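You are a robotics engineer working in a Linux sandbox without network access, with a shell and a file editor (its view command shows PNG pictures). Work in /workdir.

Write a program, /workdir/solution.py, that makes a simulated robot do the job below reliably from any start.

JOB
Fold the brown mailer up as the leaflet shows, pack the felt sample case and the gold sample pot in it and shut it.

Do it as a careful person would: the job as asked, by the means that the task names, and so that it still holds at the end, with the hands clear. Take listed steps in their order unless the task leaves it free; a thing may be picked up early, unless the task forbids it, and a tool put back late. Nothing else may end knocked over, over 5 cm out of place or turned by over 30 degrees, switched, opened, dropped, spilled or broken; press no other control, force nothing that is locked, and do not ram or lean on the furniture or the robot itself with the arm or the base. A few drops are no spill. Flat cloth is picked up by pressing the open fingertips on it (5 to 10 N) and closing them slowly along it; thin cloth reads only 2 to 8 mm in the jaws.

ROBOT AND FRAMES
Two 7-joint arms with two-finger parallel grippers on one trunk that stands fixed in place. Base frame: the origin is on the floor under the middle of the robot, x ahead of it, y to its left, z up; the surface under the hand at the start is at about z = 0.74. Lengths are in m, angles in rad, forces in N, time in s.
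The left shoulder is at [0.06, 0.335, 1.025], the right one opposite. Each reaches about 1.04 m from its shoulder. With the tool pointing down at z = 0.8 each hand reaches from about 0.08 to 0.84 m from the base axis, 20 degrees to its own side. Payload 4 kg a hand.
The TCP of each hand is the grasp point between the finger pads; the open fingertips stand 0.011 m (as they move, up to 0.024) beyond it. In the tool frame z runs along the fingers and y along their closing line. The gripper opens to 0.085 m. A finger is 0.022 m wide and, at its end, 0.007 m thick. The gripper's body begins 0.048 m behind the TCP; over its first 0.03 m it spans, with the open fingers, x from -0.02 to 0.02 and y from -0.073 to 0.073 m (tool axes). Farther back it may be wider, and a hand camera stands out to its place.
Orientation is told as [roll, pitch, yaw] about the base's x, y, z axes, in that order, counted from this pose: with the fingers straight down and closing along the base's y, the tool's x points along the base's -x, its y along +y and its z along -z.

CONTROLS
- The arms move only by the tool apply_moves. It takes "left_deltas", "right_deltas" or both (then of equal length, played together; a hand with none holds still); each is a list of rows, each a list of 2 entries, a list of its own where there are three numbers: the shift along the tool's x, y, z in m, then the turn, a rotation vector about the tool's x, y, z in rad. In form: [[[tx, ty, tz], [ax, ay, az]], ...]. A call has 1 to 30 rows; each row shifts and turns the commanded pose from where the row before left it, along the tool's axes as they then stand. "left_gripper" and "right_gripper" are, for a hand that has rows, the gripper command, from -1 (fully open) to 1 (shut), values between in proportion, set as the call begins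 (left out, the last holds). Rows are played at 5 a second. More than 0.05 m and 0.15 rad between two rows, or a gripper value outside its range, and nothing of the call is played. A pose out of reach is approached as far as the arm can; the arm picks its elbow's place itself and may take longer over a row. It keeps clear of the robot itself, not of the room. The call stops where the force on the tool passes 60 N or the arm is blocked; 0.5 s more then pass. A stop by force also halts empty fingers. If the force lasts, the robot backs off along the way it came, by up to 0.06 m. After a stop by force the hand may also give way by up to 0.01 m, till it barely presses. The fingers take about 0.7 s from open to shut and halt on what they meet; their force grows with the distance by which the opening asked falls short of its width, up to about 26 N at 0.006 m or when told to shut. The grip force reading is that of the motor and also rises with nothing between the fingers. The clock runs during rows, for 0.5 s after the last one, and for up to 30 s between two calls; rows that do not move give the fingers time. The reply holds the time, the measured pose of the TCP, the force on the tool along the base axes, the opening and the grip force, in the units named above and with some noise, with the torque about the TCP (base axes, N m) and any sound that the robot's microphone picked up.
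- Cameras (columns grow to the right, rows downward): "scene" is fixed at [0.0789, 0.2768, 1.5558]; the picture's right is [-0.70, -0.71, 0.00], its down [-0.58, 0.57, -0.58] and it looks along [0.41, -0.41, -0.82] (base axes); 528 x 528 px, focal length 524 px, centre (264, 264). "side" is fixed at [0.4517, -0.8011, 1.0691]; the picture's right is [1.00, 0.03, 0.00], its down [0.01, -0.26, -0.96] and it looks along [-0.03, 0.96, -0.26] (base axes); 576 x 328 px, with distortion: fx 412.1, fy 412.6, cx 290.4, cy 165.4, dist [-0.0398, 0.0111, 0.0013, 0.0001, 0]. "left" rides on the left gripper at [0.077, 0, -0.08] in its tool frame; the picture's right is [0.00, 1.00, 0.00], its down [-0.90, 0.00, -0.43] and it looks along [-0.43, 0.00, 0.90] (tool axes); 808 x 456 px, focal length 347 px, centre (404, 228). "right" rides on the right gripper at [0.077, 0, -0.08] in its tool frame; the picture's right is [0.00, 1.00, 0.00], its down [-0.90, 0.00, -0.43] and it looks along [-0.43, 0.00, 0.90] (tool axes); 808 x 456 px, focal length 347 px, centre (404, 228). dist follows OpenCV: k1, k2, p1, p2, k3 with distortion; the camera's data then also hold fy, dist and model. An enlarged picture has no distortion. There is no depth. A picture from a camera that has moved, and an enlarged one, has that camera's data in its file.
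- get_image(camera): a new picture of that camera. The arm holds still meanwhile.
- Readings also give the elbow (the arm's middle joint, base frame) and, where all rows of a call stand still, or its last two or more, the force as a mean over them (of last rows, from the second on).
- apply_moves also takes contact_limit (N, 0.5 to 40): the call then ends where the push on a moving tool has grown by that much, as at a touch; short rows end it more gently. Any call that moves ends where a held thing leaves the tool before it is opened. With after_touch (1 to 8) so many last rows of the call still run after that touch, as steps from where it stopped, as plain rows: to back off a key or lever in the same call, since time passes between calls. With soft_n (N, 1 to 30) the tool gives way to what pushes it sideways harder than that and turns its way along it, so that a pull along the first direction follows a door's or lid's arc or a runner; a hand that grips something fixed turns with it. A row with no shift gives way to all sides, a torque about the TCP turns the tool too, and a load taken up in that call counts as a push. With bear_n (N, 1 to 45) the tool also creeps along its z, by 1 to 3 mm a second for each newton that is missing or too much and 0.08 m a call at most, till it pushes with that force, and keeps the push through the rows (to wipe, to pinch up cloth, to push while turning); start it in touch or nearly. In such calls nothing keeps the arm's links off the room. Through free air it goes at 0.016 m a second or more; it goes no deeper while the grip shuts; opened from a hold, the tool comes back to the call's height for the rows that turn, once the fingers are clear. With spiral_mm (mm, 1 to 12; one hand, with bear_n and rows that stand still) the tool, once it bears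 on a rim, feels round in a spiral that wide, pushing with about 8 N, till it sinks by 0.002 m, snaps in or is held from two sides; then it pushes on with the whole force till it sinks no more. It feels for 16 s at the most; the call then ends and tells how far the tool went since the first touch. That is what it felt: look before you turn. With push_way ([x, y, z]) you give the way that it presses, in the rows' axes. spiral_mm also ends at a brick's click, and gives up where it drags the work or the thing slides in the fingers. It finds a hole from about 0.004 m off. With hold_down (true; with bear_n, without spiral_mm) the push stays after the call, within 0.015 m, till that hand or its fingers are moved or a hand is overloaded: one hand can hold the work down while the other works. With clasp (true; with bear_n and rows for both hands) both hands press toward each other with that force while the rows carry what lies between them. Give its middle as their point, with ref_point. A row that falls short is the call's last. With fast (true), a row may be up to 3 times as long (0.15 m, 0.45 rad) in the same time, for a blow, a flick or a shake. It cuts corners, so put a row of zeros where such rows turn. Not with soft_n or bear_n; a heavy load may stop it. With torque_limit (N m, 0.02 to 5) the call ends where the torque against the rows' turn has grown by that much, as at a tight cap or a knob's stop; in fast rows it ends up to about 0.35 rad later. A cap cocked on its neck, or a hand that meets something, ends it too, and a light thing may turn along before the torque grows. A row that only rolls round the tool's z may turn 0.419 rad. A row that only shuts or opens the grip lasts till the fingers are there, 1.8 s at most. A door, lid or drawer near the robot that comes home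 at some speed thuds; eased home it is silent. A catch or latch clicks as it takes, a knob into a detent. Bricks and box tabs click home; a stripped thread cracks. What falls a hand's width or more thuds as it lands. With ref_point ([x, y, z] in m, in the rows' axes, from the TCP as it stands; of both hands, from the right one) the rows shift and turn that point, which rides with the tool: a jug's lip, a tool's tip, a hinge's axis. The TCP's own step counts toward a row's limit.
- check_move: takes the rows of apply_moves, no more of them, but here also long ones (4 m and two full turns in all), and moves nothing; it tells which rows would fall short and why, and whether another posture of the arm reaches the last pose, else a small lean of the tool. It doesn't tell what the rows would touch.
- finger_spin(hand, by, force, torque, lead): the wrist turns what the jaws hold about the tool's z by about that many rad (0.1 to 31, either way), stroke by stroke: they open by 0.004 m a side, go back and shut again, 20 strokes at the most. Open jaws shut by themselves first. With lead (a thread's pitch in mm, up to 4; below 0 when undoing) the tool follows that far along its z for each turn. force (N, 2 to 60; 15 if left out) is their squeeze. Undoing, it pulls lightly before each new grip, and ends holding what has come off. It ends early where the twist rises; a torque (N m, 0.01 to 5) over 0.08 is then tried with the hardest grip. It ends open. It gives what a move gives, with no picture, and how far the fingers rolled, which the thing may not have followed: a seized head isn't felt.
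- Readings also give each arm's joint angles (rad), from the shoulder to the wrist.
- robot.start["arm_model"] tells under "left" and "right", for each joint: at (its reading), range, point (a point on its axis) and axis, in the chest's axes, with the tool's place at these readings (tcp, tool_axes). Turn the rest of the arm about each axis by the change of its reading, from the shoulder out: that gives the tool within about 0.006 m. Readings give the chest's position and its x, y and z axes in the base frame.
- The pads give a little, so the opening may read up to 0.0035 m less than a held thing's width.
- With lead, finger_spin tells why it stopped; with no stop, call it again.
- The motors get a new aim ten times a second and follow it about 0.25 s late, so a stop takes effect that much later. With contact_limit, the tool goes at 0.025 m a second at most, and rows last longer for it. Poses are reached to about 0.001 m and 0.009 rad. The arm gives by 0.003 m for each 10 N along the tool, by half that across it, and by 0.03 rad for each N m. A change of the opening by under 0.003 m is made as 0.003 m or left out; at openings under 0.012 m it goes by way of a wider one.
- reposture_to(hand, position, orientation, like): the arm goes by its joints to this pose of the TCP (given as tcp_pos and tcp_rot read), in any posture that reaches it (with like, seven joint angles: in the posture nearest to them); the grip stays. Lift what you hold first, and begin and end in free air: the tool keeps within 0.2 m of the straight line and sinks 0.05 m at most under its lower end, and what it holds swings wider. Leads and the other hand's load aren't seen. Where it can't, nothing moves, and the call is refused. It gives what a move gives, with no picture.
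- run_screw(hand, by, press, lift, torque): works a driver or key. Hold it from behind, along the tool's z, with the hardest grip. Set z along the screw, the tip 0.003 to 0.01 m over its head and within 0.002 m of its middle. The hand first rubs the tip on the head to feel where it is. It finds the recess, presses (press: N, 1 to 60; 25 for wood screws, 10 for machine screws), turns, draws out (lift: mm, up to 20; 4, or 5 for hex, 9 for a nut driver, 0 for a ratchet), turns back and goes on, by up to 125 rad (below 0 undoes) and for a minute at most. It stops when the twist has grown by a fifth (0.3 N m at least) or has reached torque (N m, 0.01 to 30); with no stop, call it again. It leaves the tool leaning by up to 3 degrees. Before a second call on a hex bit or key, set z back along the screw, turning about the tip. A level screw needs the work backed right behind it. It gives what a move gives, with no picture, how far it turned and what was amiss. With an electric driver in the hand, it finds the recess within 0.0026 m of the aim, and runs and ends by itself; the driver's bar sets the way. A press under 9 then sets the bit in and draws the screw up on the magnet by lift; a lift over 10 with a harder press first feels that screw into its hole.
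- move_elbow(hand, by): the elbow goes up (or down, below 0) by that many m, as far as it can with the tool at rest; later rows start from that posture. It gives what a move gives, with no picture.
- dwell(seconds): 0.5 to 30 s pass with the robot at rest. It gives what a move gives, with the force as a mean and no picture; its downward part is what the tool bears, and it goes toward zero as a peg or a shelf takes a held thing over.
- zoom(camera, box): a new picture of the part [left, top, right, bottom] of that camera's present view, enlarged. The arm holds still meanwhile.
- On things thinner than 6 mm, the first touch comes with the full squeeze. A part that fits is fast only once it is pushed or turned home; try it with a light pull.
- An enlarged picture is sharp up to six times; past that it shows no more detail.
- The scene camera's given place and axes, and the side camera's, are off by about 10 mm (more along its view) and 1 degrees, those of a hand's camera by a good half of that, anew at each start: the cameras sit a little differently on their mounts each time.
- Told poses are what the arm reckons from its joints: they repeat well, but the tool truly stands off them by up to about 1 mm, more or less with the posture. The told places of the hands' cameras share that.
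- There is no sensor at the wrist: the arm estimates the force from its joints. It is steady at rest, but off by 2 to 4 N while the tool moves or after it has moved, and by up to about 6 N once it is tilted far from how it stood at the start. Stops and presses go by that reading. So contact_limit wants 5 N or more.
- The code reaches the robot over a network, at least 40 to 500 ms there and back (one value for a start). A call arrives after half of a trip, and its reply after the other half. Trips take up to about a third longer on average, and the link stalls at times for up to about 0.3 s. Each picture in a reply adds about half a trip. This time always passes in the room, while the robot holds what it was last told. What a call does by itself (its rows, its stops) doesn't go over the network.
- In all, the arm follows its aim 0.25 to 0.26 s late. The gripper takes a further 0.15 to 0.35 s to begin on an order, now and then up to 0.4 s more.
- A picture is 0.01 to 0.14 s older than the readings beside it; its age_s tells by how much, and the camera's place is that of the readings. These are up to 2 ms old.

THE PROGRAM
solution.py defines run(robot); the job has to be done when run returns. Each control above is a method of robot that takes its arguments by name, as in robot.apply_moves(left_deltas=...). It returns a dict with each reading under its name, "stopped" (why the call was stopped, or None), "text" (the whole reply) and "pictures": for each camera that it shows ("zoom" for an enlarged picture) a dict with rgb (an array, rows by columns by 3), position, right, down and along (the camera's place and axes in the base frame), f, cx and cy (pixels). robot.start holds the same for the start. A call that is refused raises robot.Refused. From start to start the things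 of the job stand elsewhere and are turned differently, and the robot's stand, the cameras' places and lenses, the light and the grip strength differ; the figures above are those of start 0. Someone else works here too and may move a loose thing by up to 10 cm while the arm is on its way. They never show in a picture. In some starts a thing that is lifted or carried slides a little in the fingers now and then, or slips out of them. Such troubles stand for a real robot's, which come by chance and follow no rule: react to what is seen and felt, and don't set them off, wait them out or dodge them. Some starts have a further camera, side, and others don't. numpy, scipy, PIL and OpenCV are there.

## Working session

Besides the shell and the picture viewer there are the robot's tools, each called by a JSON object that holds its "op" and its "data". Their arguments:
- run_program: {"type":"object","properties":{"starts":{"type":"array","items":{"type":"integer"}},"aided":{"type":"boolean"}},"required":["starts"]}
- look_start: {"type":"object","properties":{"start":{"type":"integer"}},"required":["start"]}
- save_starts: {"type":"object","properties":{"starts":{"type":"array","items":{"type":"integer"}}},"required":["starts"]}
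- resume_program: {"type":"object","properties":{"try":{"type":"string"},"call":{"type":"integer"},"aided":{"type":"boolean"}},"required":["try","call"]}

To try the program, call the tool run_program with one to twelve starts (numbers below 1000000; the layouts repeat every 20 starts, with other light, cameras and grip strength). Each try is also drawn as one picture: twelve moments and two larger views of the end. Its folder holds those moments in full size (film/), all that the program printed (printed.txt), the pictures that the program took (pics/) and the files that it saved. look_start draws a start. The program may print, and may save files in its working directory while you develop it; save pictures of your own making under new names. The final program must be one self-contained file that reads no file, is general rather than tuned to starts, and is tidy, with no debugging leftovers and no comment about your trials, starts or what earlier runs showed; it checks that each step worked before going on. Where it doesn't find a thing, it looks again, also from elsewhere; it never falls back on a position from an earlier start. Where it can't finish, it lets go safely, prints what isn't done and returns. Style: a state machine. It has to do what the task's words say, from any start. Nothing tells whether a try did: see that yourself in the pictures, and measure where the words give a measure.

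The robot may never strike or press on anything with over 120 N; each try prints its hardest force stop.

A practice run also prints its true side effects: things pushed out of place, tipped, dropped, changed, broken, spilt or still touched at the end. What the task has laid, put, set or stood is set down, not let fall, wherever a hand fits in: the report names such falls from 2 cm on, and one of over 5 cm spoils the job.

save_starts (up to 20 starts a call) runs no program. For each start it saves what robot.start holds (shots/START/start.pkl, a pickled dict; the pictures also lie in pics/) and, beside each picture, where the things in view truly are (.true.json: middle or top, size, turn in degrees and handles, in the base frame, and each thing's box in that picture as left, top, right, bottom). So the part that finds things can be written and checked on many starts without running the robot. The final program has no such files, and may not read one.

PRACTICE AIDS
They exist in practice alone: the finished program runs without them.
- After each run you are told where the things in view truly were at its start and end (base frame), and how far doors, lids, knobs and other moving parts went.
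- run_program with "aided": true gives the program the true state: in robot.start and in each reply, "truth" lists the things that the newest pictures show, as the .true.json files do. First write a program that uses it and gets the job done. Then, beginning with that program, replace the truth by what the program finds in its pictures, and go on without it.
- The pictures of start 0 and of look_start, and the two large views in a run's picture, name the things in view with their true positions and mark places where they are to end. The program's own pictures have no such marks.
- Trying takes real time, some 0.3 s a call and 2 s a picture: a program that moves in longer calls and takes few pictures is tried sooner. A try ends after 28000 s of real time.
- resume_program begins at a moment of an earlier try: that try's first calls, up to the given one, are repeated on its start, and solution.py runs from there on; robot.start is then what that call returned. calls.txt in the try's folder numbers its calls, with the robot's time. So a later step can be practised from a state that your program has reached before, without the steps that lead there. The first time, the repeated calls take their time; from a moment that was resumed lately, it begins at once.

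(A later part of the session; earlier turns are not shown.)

```bash
cd /workdir; cat dev/sight.py
```

```text
# ---------------------------------------------------------------- seeing

def box(x0, x1, y0, y1):
    return [(x0, y0), (x1, y0), (x1, y1), (x0, y1)]


def blank_panels():
    """name -> parent, a point and the direction of the crease between them, outline when flat."""
    ear = np.array([(90, 59.5), (138, 59.5), (142, 62.5), (142, 96.3), (117.5, 110.6), (90, 112.8)])
    wing = [(82.1, 118), (88, 118), (100, 123), (117, 139), (133, 163), (133, 200), (82.1, 218.5)]
    tuck = [(79, 225), (79, 258), (73.5, 272), (60, 277.5), (-60, 277.5), (-73.5, 272), (-79, 258), (-79, 225)]
    panels = {"base": (None, (0, 0), (1, 0), box(-HALF_X, HALF_X, -HALF_Y, HALF_Y)),
              "front": ("base", (0, -HALF_Y), (-1, 0), box(-90, 90, -115.1, -HALF_Y)),
              "back": ("base", (0, HALF_Y), (1, 0), box(-90, 90, HALF_Y, 115.7)),
              "lid": ("back", (0, 115.7), (1, 0), box(-84.5, 84.5, 115.7, 225)),
              "tuck": ("lid", (0, 225), (1, 0), tuck)}
    for side, k in ("right ", 1), ("left ", -1):
        for name, parent, crease, outline in (
                ("front ear", "front", 90, ear * (1, -1)), ("back ear", "back", 90, ear), ("wing", "lid", 82.1, wing),
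                ("outer", "base", HALF_X, box(HALF_X, 152.3, -57.3, 57.3)),
                ("top", side + "outer", 152.3, box(152.3, 159.1, -53, 53)),
                ("inner", side + "top", 159.1, [(159.1, -53), (216.3, -51), (216.3, 51), (159.1, 53)]),
                ("front tab", side + "inner", 216.3, box(210, 219, -41, -19)),
                ("back tab", side + "inner", 216.3, box(210, 219, 19, 41))):
            panels[side + name] = parent, (k * crease, 0), (0, -k), np.array(outline) * (k, 1)
    return panels


PANELS = blank_panels()


def slabs(angles):
    """The corners of each panel, both faces, when the creases stand at these angles."""
    placed, corners = {None: (np.eye(3), np.zeros(3))}, []
    for name, (parent, point, axis, outline) in PANELS.items():
        axes, shift = placed[parent]
        if angles.get(name):
            point, fold = np.array([*point, CARD / 2]), turn(angles[name] * np.array([*axis, 0]))
            axes, shift = axes @ fold, shift + axes @ (point - fold @ point)
        placed[name] = axes, shift
        corners.append(np.array([(x, y, z) for z in (0, CARD) for x, y in outline]) @ axes.T + shift)
    return corners


def sample(image, pixels, outside=np.nan):
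    flat = np.float32(pixels).reshape(-1, pixels.shape[-2], 2)
    return cv2.remap(image, flat[..., 0], flat[..., 1], cv2.INTER_LINEAR, borderValue=outside).reshape(pixels.shape[:-1])


class Camera:
    """What is learnt about a hand's camera: how it sits on its mount and how it shows brown card."""

    def __init__(self):
        self.mount, self.card = np.zeros(6), None

    def learn_card(self, views):
        """Card and table fill most of the pictures, and the card is browner by a known step."""
        tints = np.concatenate([view.tint[::3, ::3][view.lit[::3, ::3]] for view in views])
        brown = tints @ [1, 0.5]
        counts, levels = np.histogram(brown, np.arange(-0.5, 0.9, 0.01))
        counts = cv2.GaussianBlur(np.float32(counts), (0, 0), 2).ravel()
        step = round(CARD_STEP / 0.01)
        level = levels[step + np.argmax(counts[step:] * counts[:-step])]
        self.card = np.median(tints[abs(brown - level) < 0.06], 0)


class View:
    """A picture from a hand's camera."""

    def __init__(self, picture, camera):
        self.camera, self.rgb = camera, picture["rgb"]
        self.position = np.array(picture["position"]) * 1000
        self.axes = np.array([picture["right"], picture["down"], picture["along"]])
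        self.focal = np.array([picture["f"], picture.get("fy", picture["f"])])
        self.centre = np.array([picture["cx"], picture["cy"]]) - 0.5
        if "dist" in picture:
            lens = np.vstack([np.c_[np.diag(self.focal), self.centre], [0, 0, 1]])
            self.rgb = cv2.undistort(self.rgb, lens, np.array(picture["dist"], float))
        logs = np.log(cv2.GaussianBlur(np.float32(self.rgb), (0, 0), 1.0) + 4)
        self.light, self.tint = logs.mean(2), logs[..., :2] - logs[..., 1:]
        self.lit = self.light > np.percentile(self.light, 70) - DARK

    @cached_property
    def card(self):
        """1 on card, 0 on the table."""
        return np.float32(1 + (self.tint - self.camera.card) @ [1, 0.5] / CARD_STEP)

    @cached_property
    def evidence(self):
        """1 on card, -1 on the table, 0 where something else hides both."""
        known = self.lit & (self.card > -0.5) & (self.card < 1.9)
        return np.float32(np.clip(2 * self.card - 1, -1, 1) * known)

    def forget(self):
        """Drops what was worked out from the card's colour."""
        for name in "card", "evidence":
            vars(self).pop(name, None)

    def eye(self, mount=None):
        mount = self.camera.mount if mount is None else mount
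        return self.position + mount[:3] @ self.axes, turn(mount[3:]).T @ self.axes

    def project(self, points, mount=None):
        position, axes = self.eye(mount)
        seen = (points - position) @ axes.T
        return seen[..., :2] / np.maximum(seen[..., 2:], 20) * self.focal + self.centre

    def cast(self, pixels, height):
        """Where the rays through these pixels come down to this height over the table."""
        position, axes = self.eye()
        rays = np.c_[(pixels - self.centre) / self.focal, np.ones(len(pixels))] @ axes
        return (position + rays * (TABLE + height - position[2]) / np.minimum(rays[:, 2:], -0.05))[:, :2]

    def silhouette(self, solids):
        mask = np.zeros(self.light.shape, np.uint8)
        for corners in solids:
            cv2.fillConvexPoly(mask, cv2.convexHull(np.int32(self.project(corners) * 8)), 1, shift=3)
        return mask

    def fill(self, solids):
        """How many pixels within the solids' outline belong to the table around it, and how many show card."""
        mask = cv2.erode(self.silhouette(solids), np.ones((5, 5))) > 0
        labels = cv2.connectedComponents(np.uint8((self.evidence < -0.5) | ~mask))[1]
        return np.isin(labels[mask], np.unique(labels[~mask])).sum(), (self.evidence[mask] > 0.5).sum()

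    def rim(self, solids):
        """Points on the solids' joint outline: two corners and the share of the second, and the normal."""
        mask, first, rows = np.float32(self.silhouette(solids)), 0, []
        for corners in solids:
            pixels = self.project(corners)
            hull = cv2.convexHull(np.float32(pixels), returnPoints=False).ravel()
            for a, b in zip(hull, np.roll(hull, -1)):
                count = int(np.linalg.norm(corners[a] - corners[b]) / 6)
                along = (pixels[b] - pixels[a]) / (np.linalg.norm(pixels[b] - pixels[a]) + 1e-9)
                rows += [(first + a, first + b, (k + 0.5) / count, along[1], -along[0]) for k in range(count)]
            first += len(corners)
        rows = np.array(rows)
        pixels = self.project(between_corners(np.vstack(solids), rows))
        beyond = sample(mask, pixels[:, None] + np.array([2.5, 4, 6])[:, None] * rows[:, None, 3:])
        free = (beyond < 0.1).all(1)
        return rows[free], pixels[free]

    def edges(self, pixels, normals, reach):
        """How far along each normal the card gives way to the table; nan where it doesn't."""
        offsets = np.arange(-reach - 5, reach + 6)
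        lines = pixels[:, None] + offsets[:, None] * normals[:, None]
        card = np.lib.stride_tricks.sliding_window_view(sample(self.card, lines), 11, 1)
        lit = np.lib.stride_tricks.sliding_window_view(sample(np.float32(self.lit), lines), 11, 1)
        inner, outer = card[..., :3].mean(2), card[..., -3:].mean(2)
        step = (abs(inner - 1.15) < 0.5) & (abs(outer) < 0.45) & (lit[..., -3:].min(2) > 0.5)
        with np.errstate(invalid="ignore", divide="ignore"):
            shift = np.clip((card - outer[..., None]) / (inner - outer)[..., None], 0, 1).sum(2) - 5.5
        cost = np.where(step & (abs(shift) < 1), abs(shift) + abs(offsets[5:-5]), np.inf)
        best, each = cost.argmin(1), np.arange(len(pixels))
        return np.where(np.isfinite(cost[each, best]), offsets[5:-5][best] + shift[each, best], np.nan)


def between_corners(corners, rows):
    share = rows[:, 2:3]
    return corners[rows[:, 0].astype(int)] * (1 - share) + corners[rows[:, 1].astype(int)] * share


def solids_at(pose, angles):
    frame = table_frame(pose)
    return [frame.world(corners) for corners in slabs(angles)]


def search(views, angles, middle, reach):
    """The pose (x, y, yaw), within reach of the middle one, at which the mailer covers most card."""
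    spots = []
    for corners in slabs(angles):
        face = corners[len(corners) // 2:]
        for a, b in zip(face, np.roll(face, 1, 0)):
            count = int(np.linalg.norm(b - a) / 22)
            spots += [0.94 * (a + (b - a) * (k + 0.5) / count) + 0.06 * face.mean(0) for k in range(count)]
    spots = np.array(spots)
    for step in (15, 15, 6), (5, 5, 2):
        axes = [m + s * np.arange(-round(r / s), round(r / s) + 1) for m, r, s in zip(middle, reach, step)]
        shifts = np.array([(x, y, TABLE) for x in axes[0] for y in axes[1]])
        scores = []
        for yaw in axes[2]:
            points = np.float32(shifts[:, None] + spots @ turn([0, 0, yaw]).T)
            votes = np.array([sample(view.evidence, view.project(points), 0) for view in views])
            scores.append((votes.sum(0) / (abs(votes).sum(0) + 0.5)).sum(1))
        best = np.unravel_index(np.argmax(scores), np.shape(scores))
        middle, reach = np.array([*shifts[best[1], :2], axes[2][best[0]]]), step
    return middle


def cover(views, pose, angles):
    """How many more pixels of card than of table lie within the mailer's outline."""
    solids = solids_at(pose, angles)
    return sum(float(view.evidence[view.silhouette(solids) > 0].sum()) for view in views)


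def gauge(views, pose, angles, unsure):
    """Tries each unsure crease through its swing. Where the pictures don't tell, it stays as expected."""
    expected, angles = angles, dict(angles)
    for name in list(unsure) * min(len(unsure), 2):
        guess = expected.get(name, 0)
        angles[name] = max((guess, *range(*SWINGS.get(name.split()[-1], (0, 111)), 10)),
                           key=lambda a: cover(views, pose, {**angles, name: a}) - 5 * abs(a - guess))
    return angles


class Fit:
    """Lays the mailer's outline on the pictures' edges. Loose creases and the mounts may be fitted too."""

    def __init__(self, views, pose, angles, loose, cameras=()):
        def unpack(v):
            mounts = v[3 + len(loose):].reshape(-1, 6)
            return {**angles, **dict(zip(loose, v[3:]))}, dict(zip(cameras, mounts))

        def misses(v):
            creases, mounts = unpack(v)
            corners = np.vstack(solids_at(v, creases))
            return np.concatenate([(view.project(between_corners(corners, rows), mounts.get(view.camera)) * rows[:, 3:]).sum(1) - found
                                   for view, rows, found in matches])

        def costs(v):
            miss = misses(v)
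            return np.r_[np.sign(miss) * scale * np.sqrt(np.log1p((miss / scale) ** 2)), (v - prior) / spread]

        prior = np.array([*pose, *(angles[name] for name in loose), *np.zeros(6 * len(cameras))], float)
        spread = np.array([50, 50, 20, *loose.values(), *MOUNT_SPREAD * len(cameras)])
        values = prior.copy()
        for reach, scale in ((24, 8), (16, 5))[:2 * bool(cameras)] + ((12, 4), (6, 2), (3, 1), (3, 1)):
            solids, matches = solids_at(values, unpack(values)[0]), []
            for view in views:
                rows, pixels = view.rim(solids)
                offset = view.edges(pixels, rows[:, 3:], reach) if len(rows) else np.zeros(0)
                good = np.isfinite(offset)
                matches.append((view, rows[good], ((pixels * rows[:, 3:]).sum(1) + offset)[good]))
            result = least_squares(costs, values, x_scale=np.minimum(spread, 5), max_nfev=12, ftol=1e-4)
            values = result.x
            self.angles, mounts = unpack(values)
            for camera, mount in mounts.items():
                camera.mount = mount
        self.pose, self.points = values[:3], len(misses(values))
        self.error = np.sqrt(np.mean(misses(values) ** 2)) if self.points else np.inf
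        self.doubt = np.sqrt(np.diag(np.linalg.inv(result.jac.T @ result.jac)))[:3]
        bare, card = np.sum([view.fill(solids_at(values, self.angles)) for view in views], 0)
        self.bare = bare / max(bare + card, 1)
        self.sound = self.points > 60 and self.bare < 0.04 and self.doubt.max() < 1.5


def patches(view, mask, height):
    """The outlines of a mask's patches that lie wholly in the picture, cast at this height."""
    mask = cv2.morphologyEx(np.uint8(mask), cv2.MORPH_OPEN, np.ones((2, 2)))
    for contour in cv2.findContours(mask, cv2.RETR_EXTERNAL, cv2.CHAIN_APPROX_NONE)[0]:
        pixels = cv2.convexHull(contour)[:, 0] - 0.5
        if len(contour) > 25 and pixels.min() > 2 and (pixels.max(0) < np.array(mask.shape[::-1]) - 3).all():
            yield np.float32(view.cast(pixels, height))


def find_pot(view, floor=0.0):
    """The pot by its round red lid: x, y and, as it has none, a heading of 0."""
    for outline in patches(view, view.tint[..., 0] - view.camera.card[0] > 0.3, floor + 14):
        middle, sides, _ = cv2.minAreaRect(outline)
        if 38 < min(sides) < 50 and max(sides) < 58:
            return np.array([*middle, 0])


def find_case(view, floor=0.0):
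    """The case by the yellow field on its white lid: x, y and the heading of its long side."""
    red, yellow = np.moveaxis(view.tint - view.camera.card, 2, 0)
    for outline in patches(view, (yellow > 0.17) & (red < 0.2) & (red > -0.15), floor + 17):
        middle, sides, angle = cv2.minAreaRect(outline)
        if abs(max(sides) - FIELD[0]) < 6 and abs(min(sides) - FIELD[1]) < 5:
            field = Frame(*middle, TABLE + floor + 17, angle + 90 * (sides[1] > sides[0]))
            strip = np.array([(x, y, 0) for x in range(-24, 25, 3) for y in range(19, 28, 2)])
            shades = [sample(view.card, view.project(field.world(strip * (1, k, 1)))[None], 0).mean() for k in (1, -1)]
            return np.array([*field.world((0, np.sign(shades[1] - shades[0]) * FIELD[2], 0))[:2], field.yaw])


def bare_table(view):
    """The large smooth regions of the table's colour."""
    colours = cv2.GaussianBlur(np.dstack([0.5 * view.light, view.tint]), (0, 0), 1.3)
    slope = np.sqrt((cv2.Sobel(colours, -1, 1, 0) ** 2 + cv2.Sobel(colours, -1, 0, 1) ** 2).sum(2)) / 8
    smooth = cv2.morphologyEx(np.uint8(slope < max(0.012, 2 * np.percentile(slope, 35))), cv2.MORPH_OPEN, np.ones((5, 5)))
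    _, labels, stats, _ = cv2.connectedComponentsWithStats(smooth & view.lit)
    return np.isin(labels, [k for k in np.flatnonzero(stats[:, 4] > 3000) if k and -0.14 < np.median(view.card[labels == k]) < 0.27])


class Chart:
    """The table from above: how far each spot is from the table's edges and from what must stay put."""
    STEP, CORNER, SIZE = 5.0, np.array([100.0, -650.0]), (160, 270)

    def __init__(self, views, mailer, things):
        self.cells = np.stack(np.indices(self.SIZE), -1) * self.STEP + self.CORNER
        points = np.dstack([self.cells, np.full(self.SIZE, TABLE)])
        free = sum(sample(np.float32(bare_table(view)), view.project(points), 0) for view in views) > 0.5
        free |= self.distance([corners[:, :2] for corners in solids_at(mailer, {})]) < 14
        for thing in things:
            free |= np.linalg.norm(self.cells - thing[:2], axis=2) < 60
        labels = cv2.connectedComponents(cv2.medianBlur(np.uint8(free), 5))[1]
        free = labels == labels[self.index(mailer[:2])]
        self.near = np.median(self.cells[free.argmax(0)[free.any(0)], 0, 0])
        free &= self.cells[..., 0] >= self.near
        self.room = self.distance_map(np.pad(free, 1))[1:-1, 1:-1] - self.distance_map(~free)

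    def distance_map(self, mask):
        return cv2.distanceTransform(np.uint8(mask), cv2.DIST_L2, 5) * self.STEP

    def distance(self, outlines):
        """How far each spot is from these convex outlines."""
        mask = np.ones(self.SIZE, np.uint8)
        for outline in outlines:
            cv2.fillConvexPoly(mask, cv2.convexHull(np.int32(np.transpose(self.index(outline)[::-1])).copy()), 0)
        return self.distance_map(mask)

    def index(self, points):
        cells = np.clip(np.round((np.asarray(points) - self.CORNER) / self.STEP), 0, np.array(self.SIZE) - 1)
        return tuple(np.moveaxis(cells.astype(int), -1, 0))

    def room_at(self, points):
        return self.room[self.index(np.asarray(points)[..., :2])]

    def places(self):
        """Where to lift the lid off the table and where to fold the rest, both square to the robot."""
        for y in np.arange(WORK_Y, WORK_Y + 150, 5):
            ahead = np.array([[(x, y + side) for x in np.arange(500, 900, 5)] for side in range(-90, 91, 15)])
            foot = 500 + 5 * np.argmax((self.room_at(ahead) <= 0).any(0))
            first, second = square_frame(np.clip(foot - 325, 325, 370), y), square_frame(np.clip(foot - 220, 420, 460), y)
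            if self.room_at(second.world([(248, -26, 0), (248, 2, 0), (220, 55, 0), (180, 135, 0)])).min() > 5:
                break
        return first, second

    def swept(self, mailer, first, second):
        """How far each spot is from where the blank will slide and the fingers will work low down."""
        poses = [mailer + (first.pose - mailer) * [shift, shift, t] for t in np.linspace(0, 1.1, 12) for shift in (t, min(1, 2 * t))]
        outlines = [corners for pose in poses for corners in solids_at(pose, {})]
        outlines += [corners for t in (0.5, 1.15) for corners in solids_at(first.pose + t * (second.pose - first.pose), {"back": 90})]
        for area in box(-248, 248, -26, 2), box(-180, 180, 0, 135), box(-120, 120, -135, 0), box(-205, 205, 0, 330):
            outlines.append(second.world(np.c_[area, np.zeros(4)]))
        return self.distance([outline[:, :2] for outline in outlines])

    def parking(self, swept, thing, radius, other, hand):
        """The nearest spot for a thing that is out of the way and easy to pick from."""
        reach = np.linalg.norm(self.cells - (SHOULDER[0], -hand.side * SHOULDER[1]), axis=2)
        margin = np.minimum.reduce([self.room - radius - 8, swept - radius, 660 - reach, reach - 260,
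                                    np.linalg.norm(self.cells - other[:2], axis=2) - 100])
        cost = np.linalg.norm(self.cells - thing[:2], axis=2) - 40 * np.minimum(margin, 18)
        return self.cells[np.unravel_index(cost.argmin(), self.SIZE)]


SWINGS = {"ear": (-50, 91), "lid": (-20, 91), "outer": (0, 91)}
WORK_Y, SHOULDER = -55, (60, 335)
FIELD = 47.5, 18, 7
CARD_STEP, DARK = 0.205, 0.9
MOUNT_SPREAD = [6, 6, 16, 0.7, 0.7, 0.7]
```

```bash
cd /workdir; cat dev/rj.py; cat dev/build.py; cat /tmp/lg; cat dev/ed.py; cat dev/ik.py
```

```text
# ---- development helpers
import pickle, time
from PIL import Image
LOG=open('log.txt','w',buffering=1)
def log(*a): print(*a,file=LOG)
LONG={n:n+{'front':' wall','back':' wall','tuck':' flap','outer':' wall','inner':' wall'}.get(n.split()[-1],'') for n in PANELS if 'tab' not in n and n!='base'}
for _s in('left','right'): LONG[_s+' wing']=_s+' lid wing'; LONG[_s+' top']=_s+' wall top'
def short(n): w=n.split(); return n if len(w)==1 else w[0][0]+{'front':'fe','back':'be','outer':'out','inner':'in'}.get(w[1],w[1])
class Spy:
    def __init__(s,robot): s.r=robot; s.start=robot.start; s.Refused=robot.Refused; s.n=0; s.elb=0; s.q6=[9,9]; s.T={}; s.F=0
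    def __getattr__(s,k):
        def call(**a):
            q=getattr(s.r,k)(**a); s.n+=1
            if 'left_elbow' in q:
                s.elb=max(s.elb,q['left_elbow'][1]*1000); s.q6=[min(m,q[h+'_joint angles'][5]) for m,h in zip(s.q6,('left','right'))]; s.T={}
            s.T.update({t['name'].replace('brown mailer ',''):t for t in q.get('truth',[])})
            if k in('move_elbow','reposture_to'): log('  #',s.n,k,'E',round(q['left_elbow'][1]*1000),np.round(q['left_joint angles'],1))
            if k not in('get_image','zoom'):
                for l in q['text'].split('\n'):
                    if l.strip() and not l.startswith(('time','left_','right_','chest','left joints','right joints')) and not any(x in l for x in('as much as was asked','stops so far','left the tool')) and not('contact_limit' in a and 'passed its limit' not in l and l.startswith('stopped')): log('  #',s.n,l[:170])
            return q
        return call
def true_pose(T):
    b=T['brown mailer']; K={'front wall':(0,-56.5),'back wall':(0,56.5),'left outer wall':(-93.2,0),'right outer wall':(93.2,0)}
    for k,sg in(('left',-1),('right',1)):
        if abs(T.get(k+' outer wall',{}).get('now',9))<1: K[k+' wall top']=(sg*152.3,0); K[k+' inner wall']=(sg*159.1,0)
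    def f(p):
        F=Frame(p[0],p[1],0,p[2]); e=[F.world([*v,0])[:2]-np.array(T[k]['pivot'][:2])*1000 for k,v in K.items() if k in T]
        return np.concatenate(e+[p[:2]-np.array(b['centre'][:2])*1000,[p[2]-b['yaw']]])
    return least_squares(f,[b['centre'][0]*1000,b['centre'][1]*1000,b['yaw']]).x
def true_angles(T): return {n:T[l]['now'] for n,l in LONG.items() if l in T}
def run(robot):
    global Fit
    S=Spy(robot); J=Job(S); A=J.arms; F=J.folder; imgs=[]; tracks=[]; cams={}; H={None:None,'left':J.left,'right':J.right}; nm=lambda h:h and h.name
    def snap(tag):
        name='side' if 'side' in robot.start.get('pictures',{}) else 'scene'
        if name not in cams: cams[name]=S.get_image(camera=name)['pictures'][name]
        c=cams[name]; d=(F.frame.origin+[30,0,90])/1000-c['position']; z=d@c['along']; u=d@c['right']/z*c['f']+c['cx']; v=d@c['down']/z*c['f']+c['cy']; h=.17/z*c['f']; Hh,W=c['rgb'].shape[:2]
        im=S.zoom(camera=name,box=[max(0,int(u-h*1.25)),max(0,int(v-h)),min(W-1,int(u+h*1.25)),min(Hh-1,int(v+h))])['pictures']['zoom']['rgb']
        im=cv2.resize(im,(400,320),interpolation=cv2.INTER_AREA); im=np.clip(im*(130/np.median(im)),0,255).astype('uint8'); cv2.putText(im,tag,(4,16),0,0.55,(255,0,0),2); imgs.append(im)
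        f=imgs+[im*0]*(-len(imgs)%5); Image.fromarray(np.vstack([np.hstack(f[i:i+5]) for i in range(0,len(f),5)])).save('sheet.jpg',quality=88)
    def line(tag):
        T=S.T; b=T.get('brown mailer')
        log(f'{tag:10s} #{S.n} t{A.reply["time"]:.0f}',*([np.round(np.array(b['centre'][:2])*1000).astype(int),b['yaw'],b['tilt']] if b else []),' '.join(f'{short(k)}{a:.0f}' for k,a in (true_angles(T) or J.angles).items() if abs(a)>2),
            *[f'{h.name[0].upper()}{h.force.round().astype(int).tolist()}w{h.opening:.0f}'.replace(' ','') for h in A.hands],f'E{S.elb:.0f} q6',np.round(S.q6,1)); S.elb=0; S.q6=[9,9]
    def note(tag):
        if tag in NOTES: snap(tag)
        line('  '+tag)
    F.note=note; track=J.track; plain=Fit; fits=[]
    def Fit(*a): fits.append(plain(*a)); return fits[-1]
    def tr(views,unsure):
        before=(F.frame.pose,dict(J.angles)); fits.clear(); t0=time.process_time(); ok=track(views,unsure); T=S.T; f=fits[-1] if not ok else next(x for x in fits if x.angles is J.angles)
        tp=true_pose(T) if 'brown mailer' in T else None; ta=true_angles(T)
        tracks.append(dict(n=S.n,cams=[(nm(h),v.position,v.axes) for v in views for h in A.hands if J.cameras[h] is v.camera],before=before,unsure=unsure,true=(tp,ta),latched=set(J.latched),cal={h.name:vars(J.cameras[h]) for h in A.hands}))
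        pickle.dump(tracks,open('tracks.pkl','wb'))
        e=f.pose-tp if tp is not None else f.pose; off={k:(round(f.angles.get(k,0)),round(a)) for k,a in ta.items() if abs(f.angles.get(k,0)-a)>(8 if k in unsure else 20)}
        log(f'    see #{S.n}',ok,len(fits),e.round(1),f'n{f.points} e{f.error:.1f} b{f.bare:.3f} d{f.doubt.max():.1f} {time.process_time()-t0:.1f}s',*[f'{short(k)}{v}'.replace(' ','') for k,v in off.items()],*([f'{short(k)}{f.angles[k]:.0f}' for k in unsure] if tp is None else []))
        if HELP and tp is not None and(not ok or abs(e).max()>4 or any(k in unsure and abs(v[0]-v[1])>25 for k,v in off.items())):
            log('    HELPED'); F.frame=table_frame(tp); J.angles={**J.angles,**{k:a for k,a in ta.items() if abs(a)>2 or k in J.angles}}; return True
        return ok
    J.track=tr; spot=J.spot
    def sp(item,views):
        ok=spot(item,views); t=S.T.get(item.name)
        log('    spot',item.name[-4:],ok,*([item.pose.round(1)] if ok else []),*([np.array(t['centre'])*1000,t['yaw'],t.get('tilt')] if t else [])); return ok
    J.spot=sp; names=list(J.states)
    def dump(i):
        pickle.dump((S.n,i,[vars(h) for h in A.hands],[vars(J.cameras[h]) for h in A.hands],J.angles,J.latched,vars(J.chart) if J.chart else None,*[x and x.pose for x in(J.first,J.second,F.frame)],nm(F.holder),F.held,nm(F.clamper),[(t.pose,nm(t.hand)) for t in(J.case,J.pot)]),open(f'state{i}.pkl','wb'))
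    first=0
    if RESUME:
        import base64,zlib
        S.n,first,hs,cs,J.angles,J.latched,ch,a,b,c,ho,F.held,cl,its=pickle.loads(zlib.decompress(base64.b64decode(RESUME))); J.first,J.second,F.frame=map(table_frame,(a,b,c))
        J.chart=Chart.__new__(Chart); vars(J.chart).update(ch); F.holder,F.clamper=H[ho],H[cl]
        for h,v,c in zip(A.hands,hs,cs): vars(h).update(v); vars(J.cameras[h]).update(c)
        for t,(p,h) in zip((J.case,J.pot),its): t.pose,t.hand=p,H[h]
    seen=set()
    def wrap(i,act):
        def go():
            if i>LAST: raise StopIteration
            if i not in seen: dump(i)
            seen.add(i); act()
            if i in SNAPS: snap(f'{i} {names[i][-16:]}')
            line(f'{i} {names[i][-12:]}')
            if i==0: log('    plan',F.frame.pose.round(),J.first.pose,J.second.pose,[c.mount.round(1) for c in J.cameras.values()])
        return go
    J.states={k:(wrap(i,v[0]),v[1] if v[1] in names[first:] else None) for i,(k,v) in enumerate(J.states.items()) if i>=first}
    retreat=J.retreat
    def rt():
        import sys; log('TROUBLE',sys.exc_info()[1]); snap('TROUBLE'); line('trouble'); log('    q',np.round(A.reply['left_joint angles'],1),np.round(A.reply['right_joint angles'],1)); retreat()
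    J.retreat=rt
    try: J.run()
    except StopIteration: pass
"""build.py [dev k=v ...] | final"""
import sys,re,base64,zlib
src=''.join(open(f'/workdir/dev/{f}.py').read() for f in('motion','fold','sight','job'))
if sys.argv[1]=='dev':
    o=dict(HELP='False',LAST='99',NOTES='()',SNAPS='(4,6,7,8,9,10,11,12,13,14,15)',RESUME='None'); o.update(a.split('=',1) for a in sys.argv[2:])
    if o['RESUME']!='None':
        import pickle; b=open(o['RESUME'],'rb').read(); print('resume at call',pickle.loads(b)[0]); o['RESUME']=repr(base64.b64encode(zlib.compress(b)))
    src+=open('/workdir/dev/rj.py').read()+''.join(f'{k}={v}\n' for k,v in o.items())
else:
    src=re.sub(r'\n *self\.(folder\.)?note\(.*\)','',src).replace('    def note(self, tag):\n        pass\n\n','')
open('/workdir/solution.py','w').write(src); compile(src,'s','exec'); print(src.count('\n'),'lines')
grep -v "^    see.*True [12] \[[ -]*[01]\.[0-9]* [ -]*[01]\.[0-9]* [ -]*0\.[0-9]* *\].*s$" | grep -v "out of reach, approached as far as the arm can: row 1$" | sed -E 's/ [lr](fe|be|out|top|in)(8[5-9]|9[0-4])//g; s/ (back|front)(8[6-9]|9[01])//g; s/; the commanded.*//; s/ \(the readings.*//; s/approached as far as the arm can: //; s/\(1 is at the shoulder\)//' | cut -c1-190
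def sub(fn,a,b):
    fn='/workdir/dev/'+fn+'.py'; s=open(fn).read(); assert s.count(a)==1,(fn,a,s.count(a)); open(fn,'w').write(s.replace(a,b))
def between(fn,a,b,new):
    fn='/workdir/dev/'+fn+'.py'; s=open(fn).read(); assert s.count(a)==1,(fn,a); i=s.index(a); j=s.index(b,i); open(fn,'w').write(s[:i]+new+s[j:])
import numpy as np,pickle
from scipy.spatial.transform import Rotation as Rot
AM=pickle.load(open('/workdir/shots/0/start.pkl','rb'))['arm_model']
def rod(a,t):
    K=np.array([[0,-a[2],a[1]],[a[2],0,-a[0]],[-a[1],a[0],0]]); return np.eye(3)+np.sin(t)*K+(1-np.cos(t))*K@K
class Arm:
    def __init__(s,h):
        m=AM[h]; s.at=np.array(m['at']); s.q=s.at.copy(); s.rng=np.array(m['range']); s.pt=np.array(m['point'])+[0,0,1.025]; s.ax=np.array(m['axis']); s.ax/=np.linalg.norm(s.ax,axis=1)[:,None]
        s.tcp=np.array(m['tcp'])+[0,0,1.025]; s.R=Rot.from_matrix(np.array(m['tool_axes'])).as_matrix()
    def fk(s,q):
        R=np.eye(3);t=np.zeros(3);P=[];A=[]
        for i in range(7):
            P.append(R@s.pt[i]+t);A.append(R@s.ax[i]); r=rod(s.ax[i],q[i]-s.at[i]); t=t+R@(s.pt[i]-r@s.pt[i]); R=R@r
        return R@s.tcp+t,R@s.R,np.array(P),np.array(A)
    def follow(s,p,R,n=6,k0=0.1):
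        for k in range(n):
            c,C,P,A=s.fk(s.q); J=np.vstack([np.cross(A,c-P).T,0.3*A.T]); e=np.r_[p-c,0.3*Rot.from_matrix(R@C.T).as_rotvec()]
            lo,hi=s.q-s.rng[:,0],s.rng[:,1]-s.q
            g=np.maximum(0.45-lo,0)-np.maximum(0.45-hi,0)
            W=np.ones(7)
            for _ in range(2):
                Jw=J*W; Ji=Jw.T@np.linalg.inv(Jw@Jw.T+1e-5*np.eye(6)); dq=W*(Ji@e+(np.eye(7)-Ji@Jw)@g*k0*(k>0 or 0)*(s.moving if k else 0))
                W[(s.q+dq<s.rng[:,0])|(s.q+dq>s.rng[:,1])]=0
            if k==0: s.moving=min(1.2,np.linalg.norm(e)/0.01)
            s.q=np.clip(s.q+np.clip(dq,-.2,.2),*s.rng.T)
        c,C,P,A=s.fk(s.q); s.P=P
        return np.linalg.norm(p-c)+0.3*Rot.from_matrix(R@C.T).magnitude()
    def swivel(s,d):
        c,C,P,A=s.fk(s.q); J=np.vstack([np.cross(A,c-P).T,0.3*A.T]); n=np.linalg.svd(J)[2][-1]
        v=np.cross(A[:3],P[3]-P[:3]).T@n[:3]; q=s.q.copy()
        s.q=s.q+n*0.03*np.sign(v@d); r=s.rng; s.rng=r*[[2,2]]; s.rng[3]=[-1,4]; s.follow(c,C,3,0); s.rng=r
        if (s.q<r[:,0]).any() or (s.q>r[:,1]).any() or (s.P[3]-P[3])@d<=0: s.q=q; s.P=P; return False
        return True
```

```bash
cd /workdir; cat runs/037_start117/log.txt | grep -v "^  roll" | bash /tmp/lg | tail -n +8 | head -90
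```

```text
2 re the blank #39 t54 [374 -56] -89.0 0  L[-1,0,0]w61 R[-1,-2,0]w60 E229 q6 [0.5 0.2]
  lifted   #50 t71 [379 -58] -88.0 0 front61 L[-4,4,32]w86 R[-5,-2,2]w86 E256 q6 [0.6 0.2]
3 e front wall #55 t76 [379 -58] -88.0 0 front27 L[-5,4,31]w86 R[-1,-1,-1]w85 E120 q6 [0.5 0.4]
  lifted   #61 t87 [377 -58] -89.0 0 front27 tuck59 L[-5,2,33]w86 R[9,-2,6]w86 E121 q6 [0.5 1. ]
  pinched  #65 t93 [377 -58] -89.0 0 front27 tuck77 L[-5,2,33]w86 R[-2,-3,4]w3 E120 q6 [0.6 1.1]
  swung    #72 t109 [377 -59] -88.0 0 front27 back126 lid7 tuck-28 L[-4,1,32]w52 R[-1,2,1]w3 E213 q6 [0.4 0.7]
  behind   #79 t123 [375 -59] -89.0 0 front27 back56 tuck17 L[-4,2,34]w52 R[1,-1,0]w0 E213 q6 [0.4 1.2]
  creased  #85 t132 [375 -59] -89.0 0 front27 back163 rbe-75 lbe-75 L[-4,2,33]w52 R[6,-8,39]w0 E214 q6 [0.4 0.8]
4 he back wall #91 t138 [375 -59] -89.0 0 rbe-37 lbe-37 L[-4,2,32]w52 R[1,-2,-1]w0 E213 q6 [0.4 0.8]
5 e work place #108 t162 [447 -56] -89.0 0 rbe-36 lbe-36 L[-1,-2,0]w60 R[-1,-2,-1]w60 E251 q6 [0.4 0.2]
  # 111 move_elbow E 322 [ 0.1  0.6 -1.   1.8  0.5  1.1  1.3]
  # 113 move_elbow E 261 [ 0.5  0.4 -0.3  1.8  0.2  1.   2.3]
  behind   #121 t184 [448 -57] -89.0 0 front27 rbe-36 lbe-36 L[-7,6,31]w0 R[-1,-1,-1]w0 E368 q6 [0. 0.]
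  creased  #128 t194 [450 -58] -89.0 0 front162 rfe-79 rbe-36 lfe-79 lbe-36 L[-6,4,31]w0 R[-3,-7,30]w0 E160 q6 [0. 0.]
6 e front wall #134 t199 [450 -58] -89.0 0 front92 rbe-36 lfe-42 lbe-36 L[-6,5,32]w0 R[0,-1,0]w0 E160 q6 [0.  0.2]
  ear      #144 t217 [450 -58] -88.0 0 front92 back84 rfe-42 rbe130 lfe-42 lbe-36 L[-6,6,32]w0 R[-2,-3,-1]w0 E240 q6 [ 0.1 -0.4]
  ear      #147 t227 [450 -59] -88.0 0 front82 back83 rfe142 rbe65 lfe-42 lbe-36 L[-6,6,31]w0 R[0,-3,-1]w0 E227 q6 [ 0.5 -0.2]
7 ight ears in #153 t231 [450 -59] -88.0 0 front82 back83 rfe71 rbe65 lfe-42 lbe-36 L[-5,5,30]w0 R[-1,-2,-1]w0 E227 q6 [0.5 0.2]
  lifted   #158 t242 [450 -59] -88.0 0 front82 back83 rfe71 rbe65 rin62 lfe-42 lbe-36 L[-5,5,31]w0 R[-2,-13,17]w86 E227 q6 [0.5 0.4]
  pinched  #162 t247 [451 -59] -88.0 0 front82 back83 rfe71 rbe65 rout8 rtop13 rin68 lfe-42 lbe-36 L[-4,5,30]w0 R[0,1,-2]w3 E227 q6 [0.5 0.4]
  raised   #163 t250 [451 -63] -89.0 2 front84 back82 rtop-3 rin-12 lfe-41 lbe-33 lout3 L[-4,3,34]w0 R[1,-2,-14]w3 E227 q6 [0.5 0.3]
  regrip   #167 t256 [451 -63] -89.0 0 front83 back82 rfe96 rbe95 rin-5 lfe-41 lbe-33 L[-3,2,31]w0 R[2,-7,2]w3 E226 q6 [0.5 0.3]
  bent     #168 t259 [451 -63] -89.0 0 front83 back82 rfe71 rbe65 rout20 rtop74 rin7 lfe-41 lbe-33 L[-3,2,31]w0 R[0,-8,4]w3 E226 q6 [0.5 0.5]
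  shut     #183 t283 [452 -63] -89.0 0 front82 back82 rtop67 rin113 lfe-41 lbe-33 L[-3,2,31]w0 R[1,-6,-1]w9 E226 q6 [ 0.5 -0.2]
  press    #189 t293 [451 -63] -88.0 3 front82 back82 tuck17 rtop73 rin99 lbe-33 L[-4,3,19]w0 R[-1,-2,0]w22 E256 q6 [-0.4 -0.2]
  # 192 heard: click, click
  press    #192 t297 [453 -63] -89.0 3 front83 back83 tuck17 rtop80 rin99 lbe-33 L[-4,5,26]w0 R[1,-5,-1]w15 E252 q6 [-0.5 -0.2]
  press    #195 t301 [454 -64] -89.0 3 tuck17 rtop95 lbe-33 L[-5,7,27]w0 R[1,-5,-1]w15 E251 q6 [-0.5 -0.2]
8 ight wall in #206 t313 [453 -59] -88.0 0 tuck16 lbe-33 L[0,-1,-1]w0 R[0,0,-1]w30 E263 q6 [-0.5 -0.2]
  # 210 reposture_to E 259 [ 1.2  0.2  0.8  2.3 -0.6  0.3 -0. ]
  ear      #222 t344 [453 -59] -88.0 0 lfe-41 lbe133 L[-1,-1,-1]w0 R[-5,-6,32]w0 E259 q6 [0.3 0.5]
  ear      #225 t354 [454 -59] -88.0 0 lfe146 lbe70 L[1,0,-1]w0 R[-5,-5,32]w0 E259 q6 [-0.2  0.5]
9 left ears in #230 t357 [454 -59] -88.0 0 lfe74 lbe70 L[0,-1,-1]w0 R[-5,-5,31]w0 E279 q6 [0.3 0.5]
  lifted   #235 t367 [454 -60] -88.0 0 lfe74 lbe70 lin61 L[-5,11,18]w86 R[-4,-7,31]w0 E167 q6 [0.5 0.5]
  pinched  #239 t374 [454 -60] -88.0 0 lfe74 lbe70 lout6 ltop12 lin71 L[-1,-2,-1]w3 R[-4,-5,32]w0 E232 q6 [0.5 0.5]
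  raised   #240 t378 [455 -58] -88.0 1 ltop-4 lin-12 L[2,0,-12]w3 R[-4,-4,33]w0 E219 q6 [0.4 0.5]
  regrip   #244 t384 [455 -58] -88.0 0 lin-4 L[0,2,1]w3 R[-2,-3,31]w0 E214 q6 [0.4 0.5]
  bent     #245 t387 [455 -58] -88.0 0 lfe75 lbe74 lout20 ltop70 lin11 L[-2,5,4]w4 R[-3,-3,31]w0 E64 q6 [0.7 0.5]
  shut     #258 t409 [455 -58] -88.0 0 lfe83 lbe83 lout40 lin26 L[3,-3,4]w35 R[-2,-2,31]w0 E135 q6 [-0.4  0.5]
  press    #264 t418 [457 -56] -86.0 1 tuck16 lfe83 lbe83 lout37 lin34 L[-2,-2,-2]w35 R[-3,-5,22]w0 E136 q6 [-0.4 -0.3]
  press    #267 t422 [458 -56] -86.0 1 tuck16 lfe83 lbe83 lout36 lin35 L[-2,-3,1]w35 R[-3,-3,27]w0 E132 q6 [-0.4 -0.4]
  press    #270 t426 [458 -56] -85.0 0 tuck16 lfe83 lbe83 lout35 lin36 L[0,-1,1]w35 R[-4,-5,32]w0 E132 q6 [-0.4 -0.4]
  press    #274 t430 [458 -56] -85.0 1 tuck16 lfe83 lbe83 lout34 lin36 L[-1,-1,0]w35 R[-4,-5,37]w0 E135 q6 [-0.4 -0.4]
  press    #278 t435 [459 -56] -85.0 0 tuck16 lfe83 lbe83 lout33 lin37 L[-2,-1,1]w35 R[-3,-3,37]w0 E135 q6 [-0.4 -0.4]
TROUBLE the tabs did not click
trouble    #289 t451 [454 -58] -83.0 0 tuck14 ltop56 lin7 L[-1,-1,-1]w30 R[-1,-1,-1]w0 E294 q6 [-0.6 -0.4]
    q [ 0.3  0.3 -0.5  2.2 -2.5 -0.5  1.8] [-0.3  0.7 -1.   2.   0.9  0.4  1.9]
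  # 297 move_elbow E 368 [-0.2  0.4 -0.7  1.8 -3.  -0.9  1.4]
  # 299 move_elbow E 377 [-0.2  0.5 -0.7  1.8 -3.  -0.8  1.1]
  # 301 move_elbow E 371 [-0.2  0.5 -0.7  1.9 -3.  -0.8  1.1]
    see #304 False 2 [-2.9 27.4 -0.3] n102 e1.3 b0.081 d0.6 1.2s lbe(20,83) lout(77,32) ltop(88,56) lin(92,7)
    HELPED
    see #311 True 2 [ 0.9 -2.2  0.3] n93 e0.9 b0.017 d0.3 1.7s
  # 313 move_elbow E 359 [-0.2  0.4 -0.7  2.  -3.  -0.6  1.3]
  # 315 move_elbow E 361 [-0.2  0.3 -0.8  2.1 -2.9 -0.5  1.5]
  # 317 move_elbow E 345 [-0.1  0.3 -0.7  2.2 -2.8 -0.4  1.7]
9 left ears in #321 t488 [454 -57] -83.0 0 lfe83 lbe83 lin7 L[-1,-1,-2]w30 R[-5,-6,33]w0 E399 q6 [-1.2  0.4]
  # 324 the left upper arm leant on something, up to 77 N
  # 324 hardest press of base, trunk or arm so far: 76 N
  # 324 stopped in row 3 (left hand): the arm was blocked (upper arm on something outside)
TROUBLE stopped in row 3 (left hand): the arm was blocked (upper arm on something outside)
trouble    #325 t493 [454 -57] -83.0 0 lfe83 ltop56 lin7 L[0,-1,-1]w48 R[-5,-5,32]w0 E426 q6 [-0.6  0.6]
    q [-0.4  0.6 -1.   2.1 -2.8 -0.6  2.3] [-0.1  0.9 -0.9  1.9  1.   0.6  1.9]
  # 326 the left upper arm leant on something, up to 21 N
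  # 326 hardest press of base, trunk or arm so far: 76 N
  # 326 stopped in row 3 (left hand): the arm was blocked (upper arm on something outside)
  # 327 the left upper arm leant on something, up to 4 N
  # 327 hardest press of base, trunk or arm so far: 76 N
  # 328 the left upper arm leant on something, up to 40 N
  # 328 hardest press of base, trunk or arm so far: 76 N
  # 328 stopped in row 2 (left hand): the arm was blocked (upper arm on something outside)
  # 329 the left upper arm leant on something, up to 31 N
  # 329 hardest press of base, trunk or arm so far: 76 N
  # 330 the left upper arm leant on something, up to 21 N
  # 330 hardest press of base, trunk or arm so far: 76 N
  # 331 hardest press of base, trunk or arm so far: 76 N
  # 332 hardest press of base, trunk or arm so far: 76 N
  # 333 hardest press of base, trunk or arm so far: 76 N
  # 334 hardest press of base, trunk or arm so far: 76 N
  # 335 hardest press of base, trunk or arm so far: 76 N
  # 338 hardest press of base, trunk or arm so far: 76 N
  # 339 hardest press of base, trunk or arm so far: 76 N
  # 340 hardest press of base, trunk or arm so far: 76 N
    see #342 True 1 [ 0.8 -3.   0.3] n85 e1.0 b0.006 d0.3 0.9s
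  # 343 hardest press of base, trunk or arm so far: 76 N
  # 344 hardest press of base, trunk or arm so far: 76 N
  # 345 hardest press of base, trunk or arm so far: 76 N
  # 346 hardest press of base, trunk or arm so far: 76 N
  # 347 hardest press of base, trunk or arm so far: 76 N
9 left ears in #350 t520 [454 -58] -83.0 0 lfe83 lbe83 lin7 L[-1,-1,-2]w48 R[-4,-4,32]w0 E439 q6 [-0.8  0.6]
```

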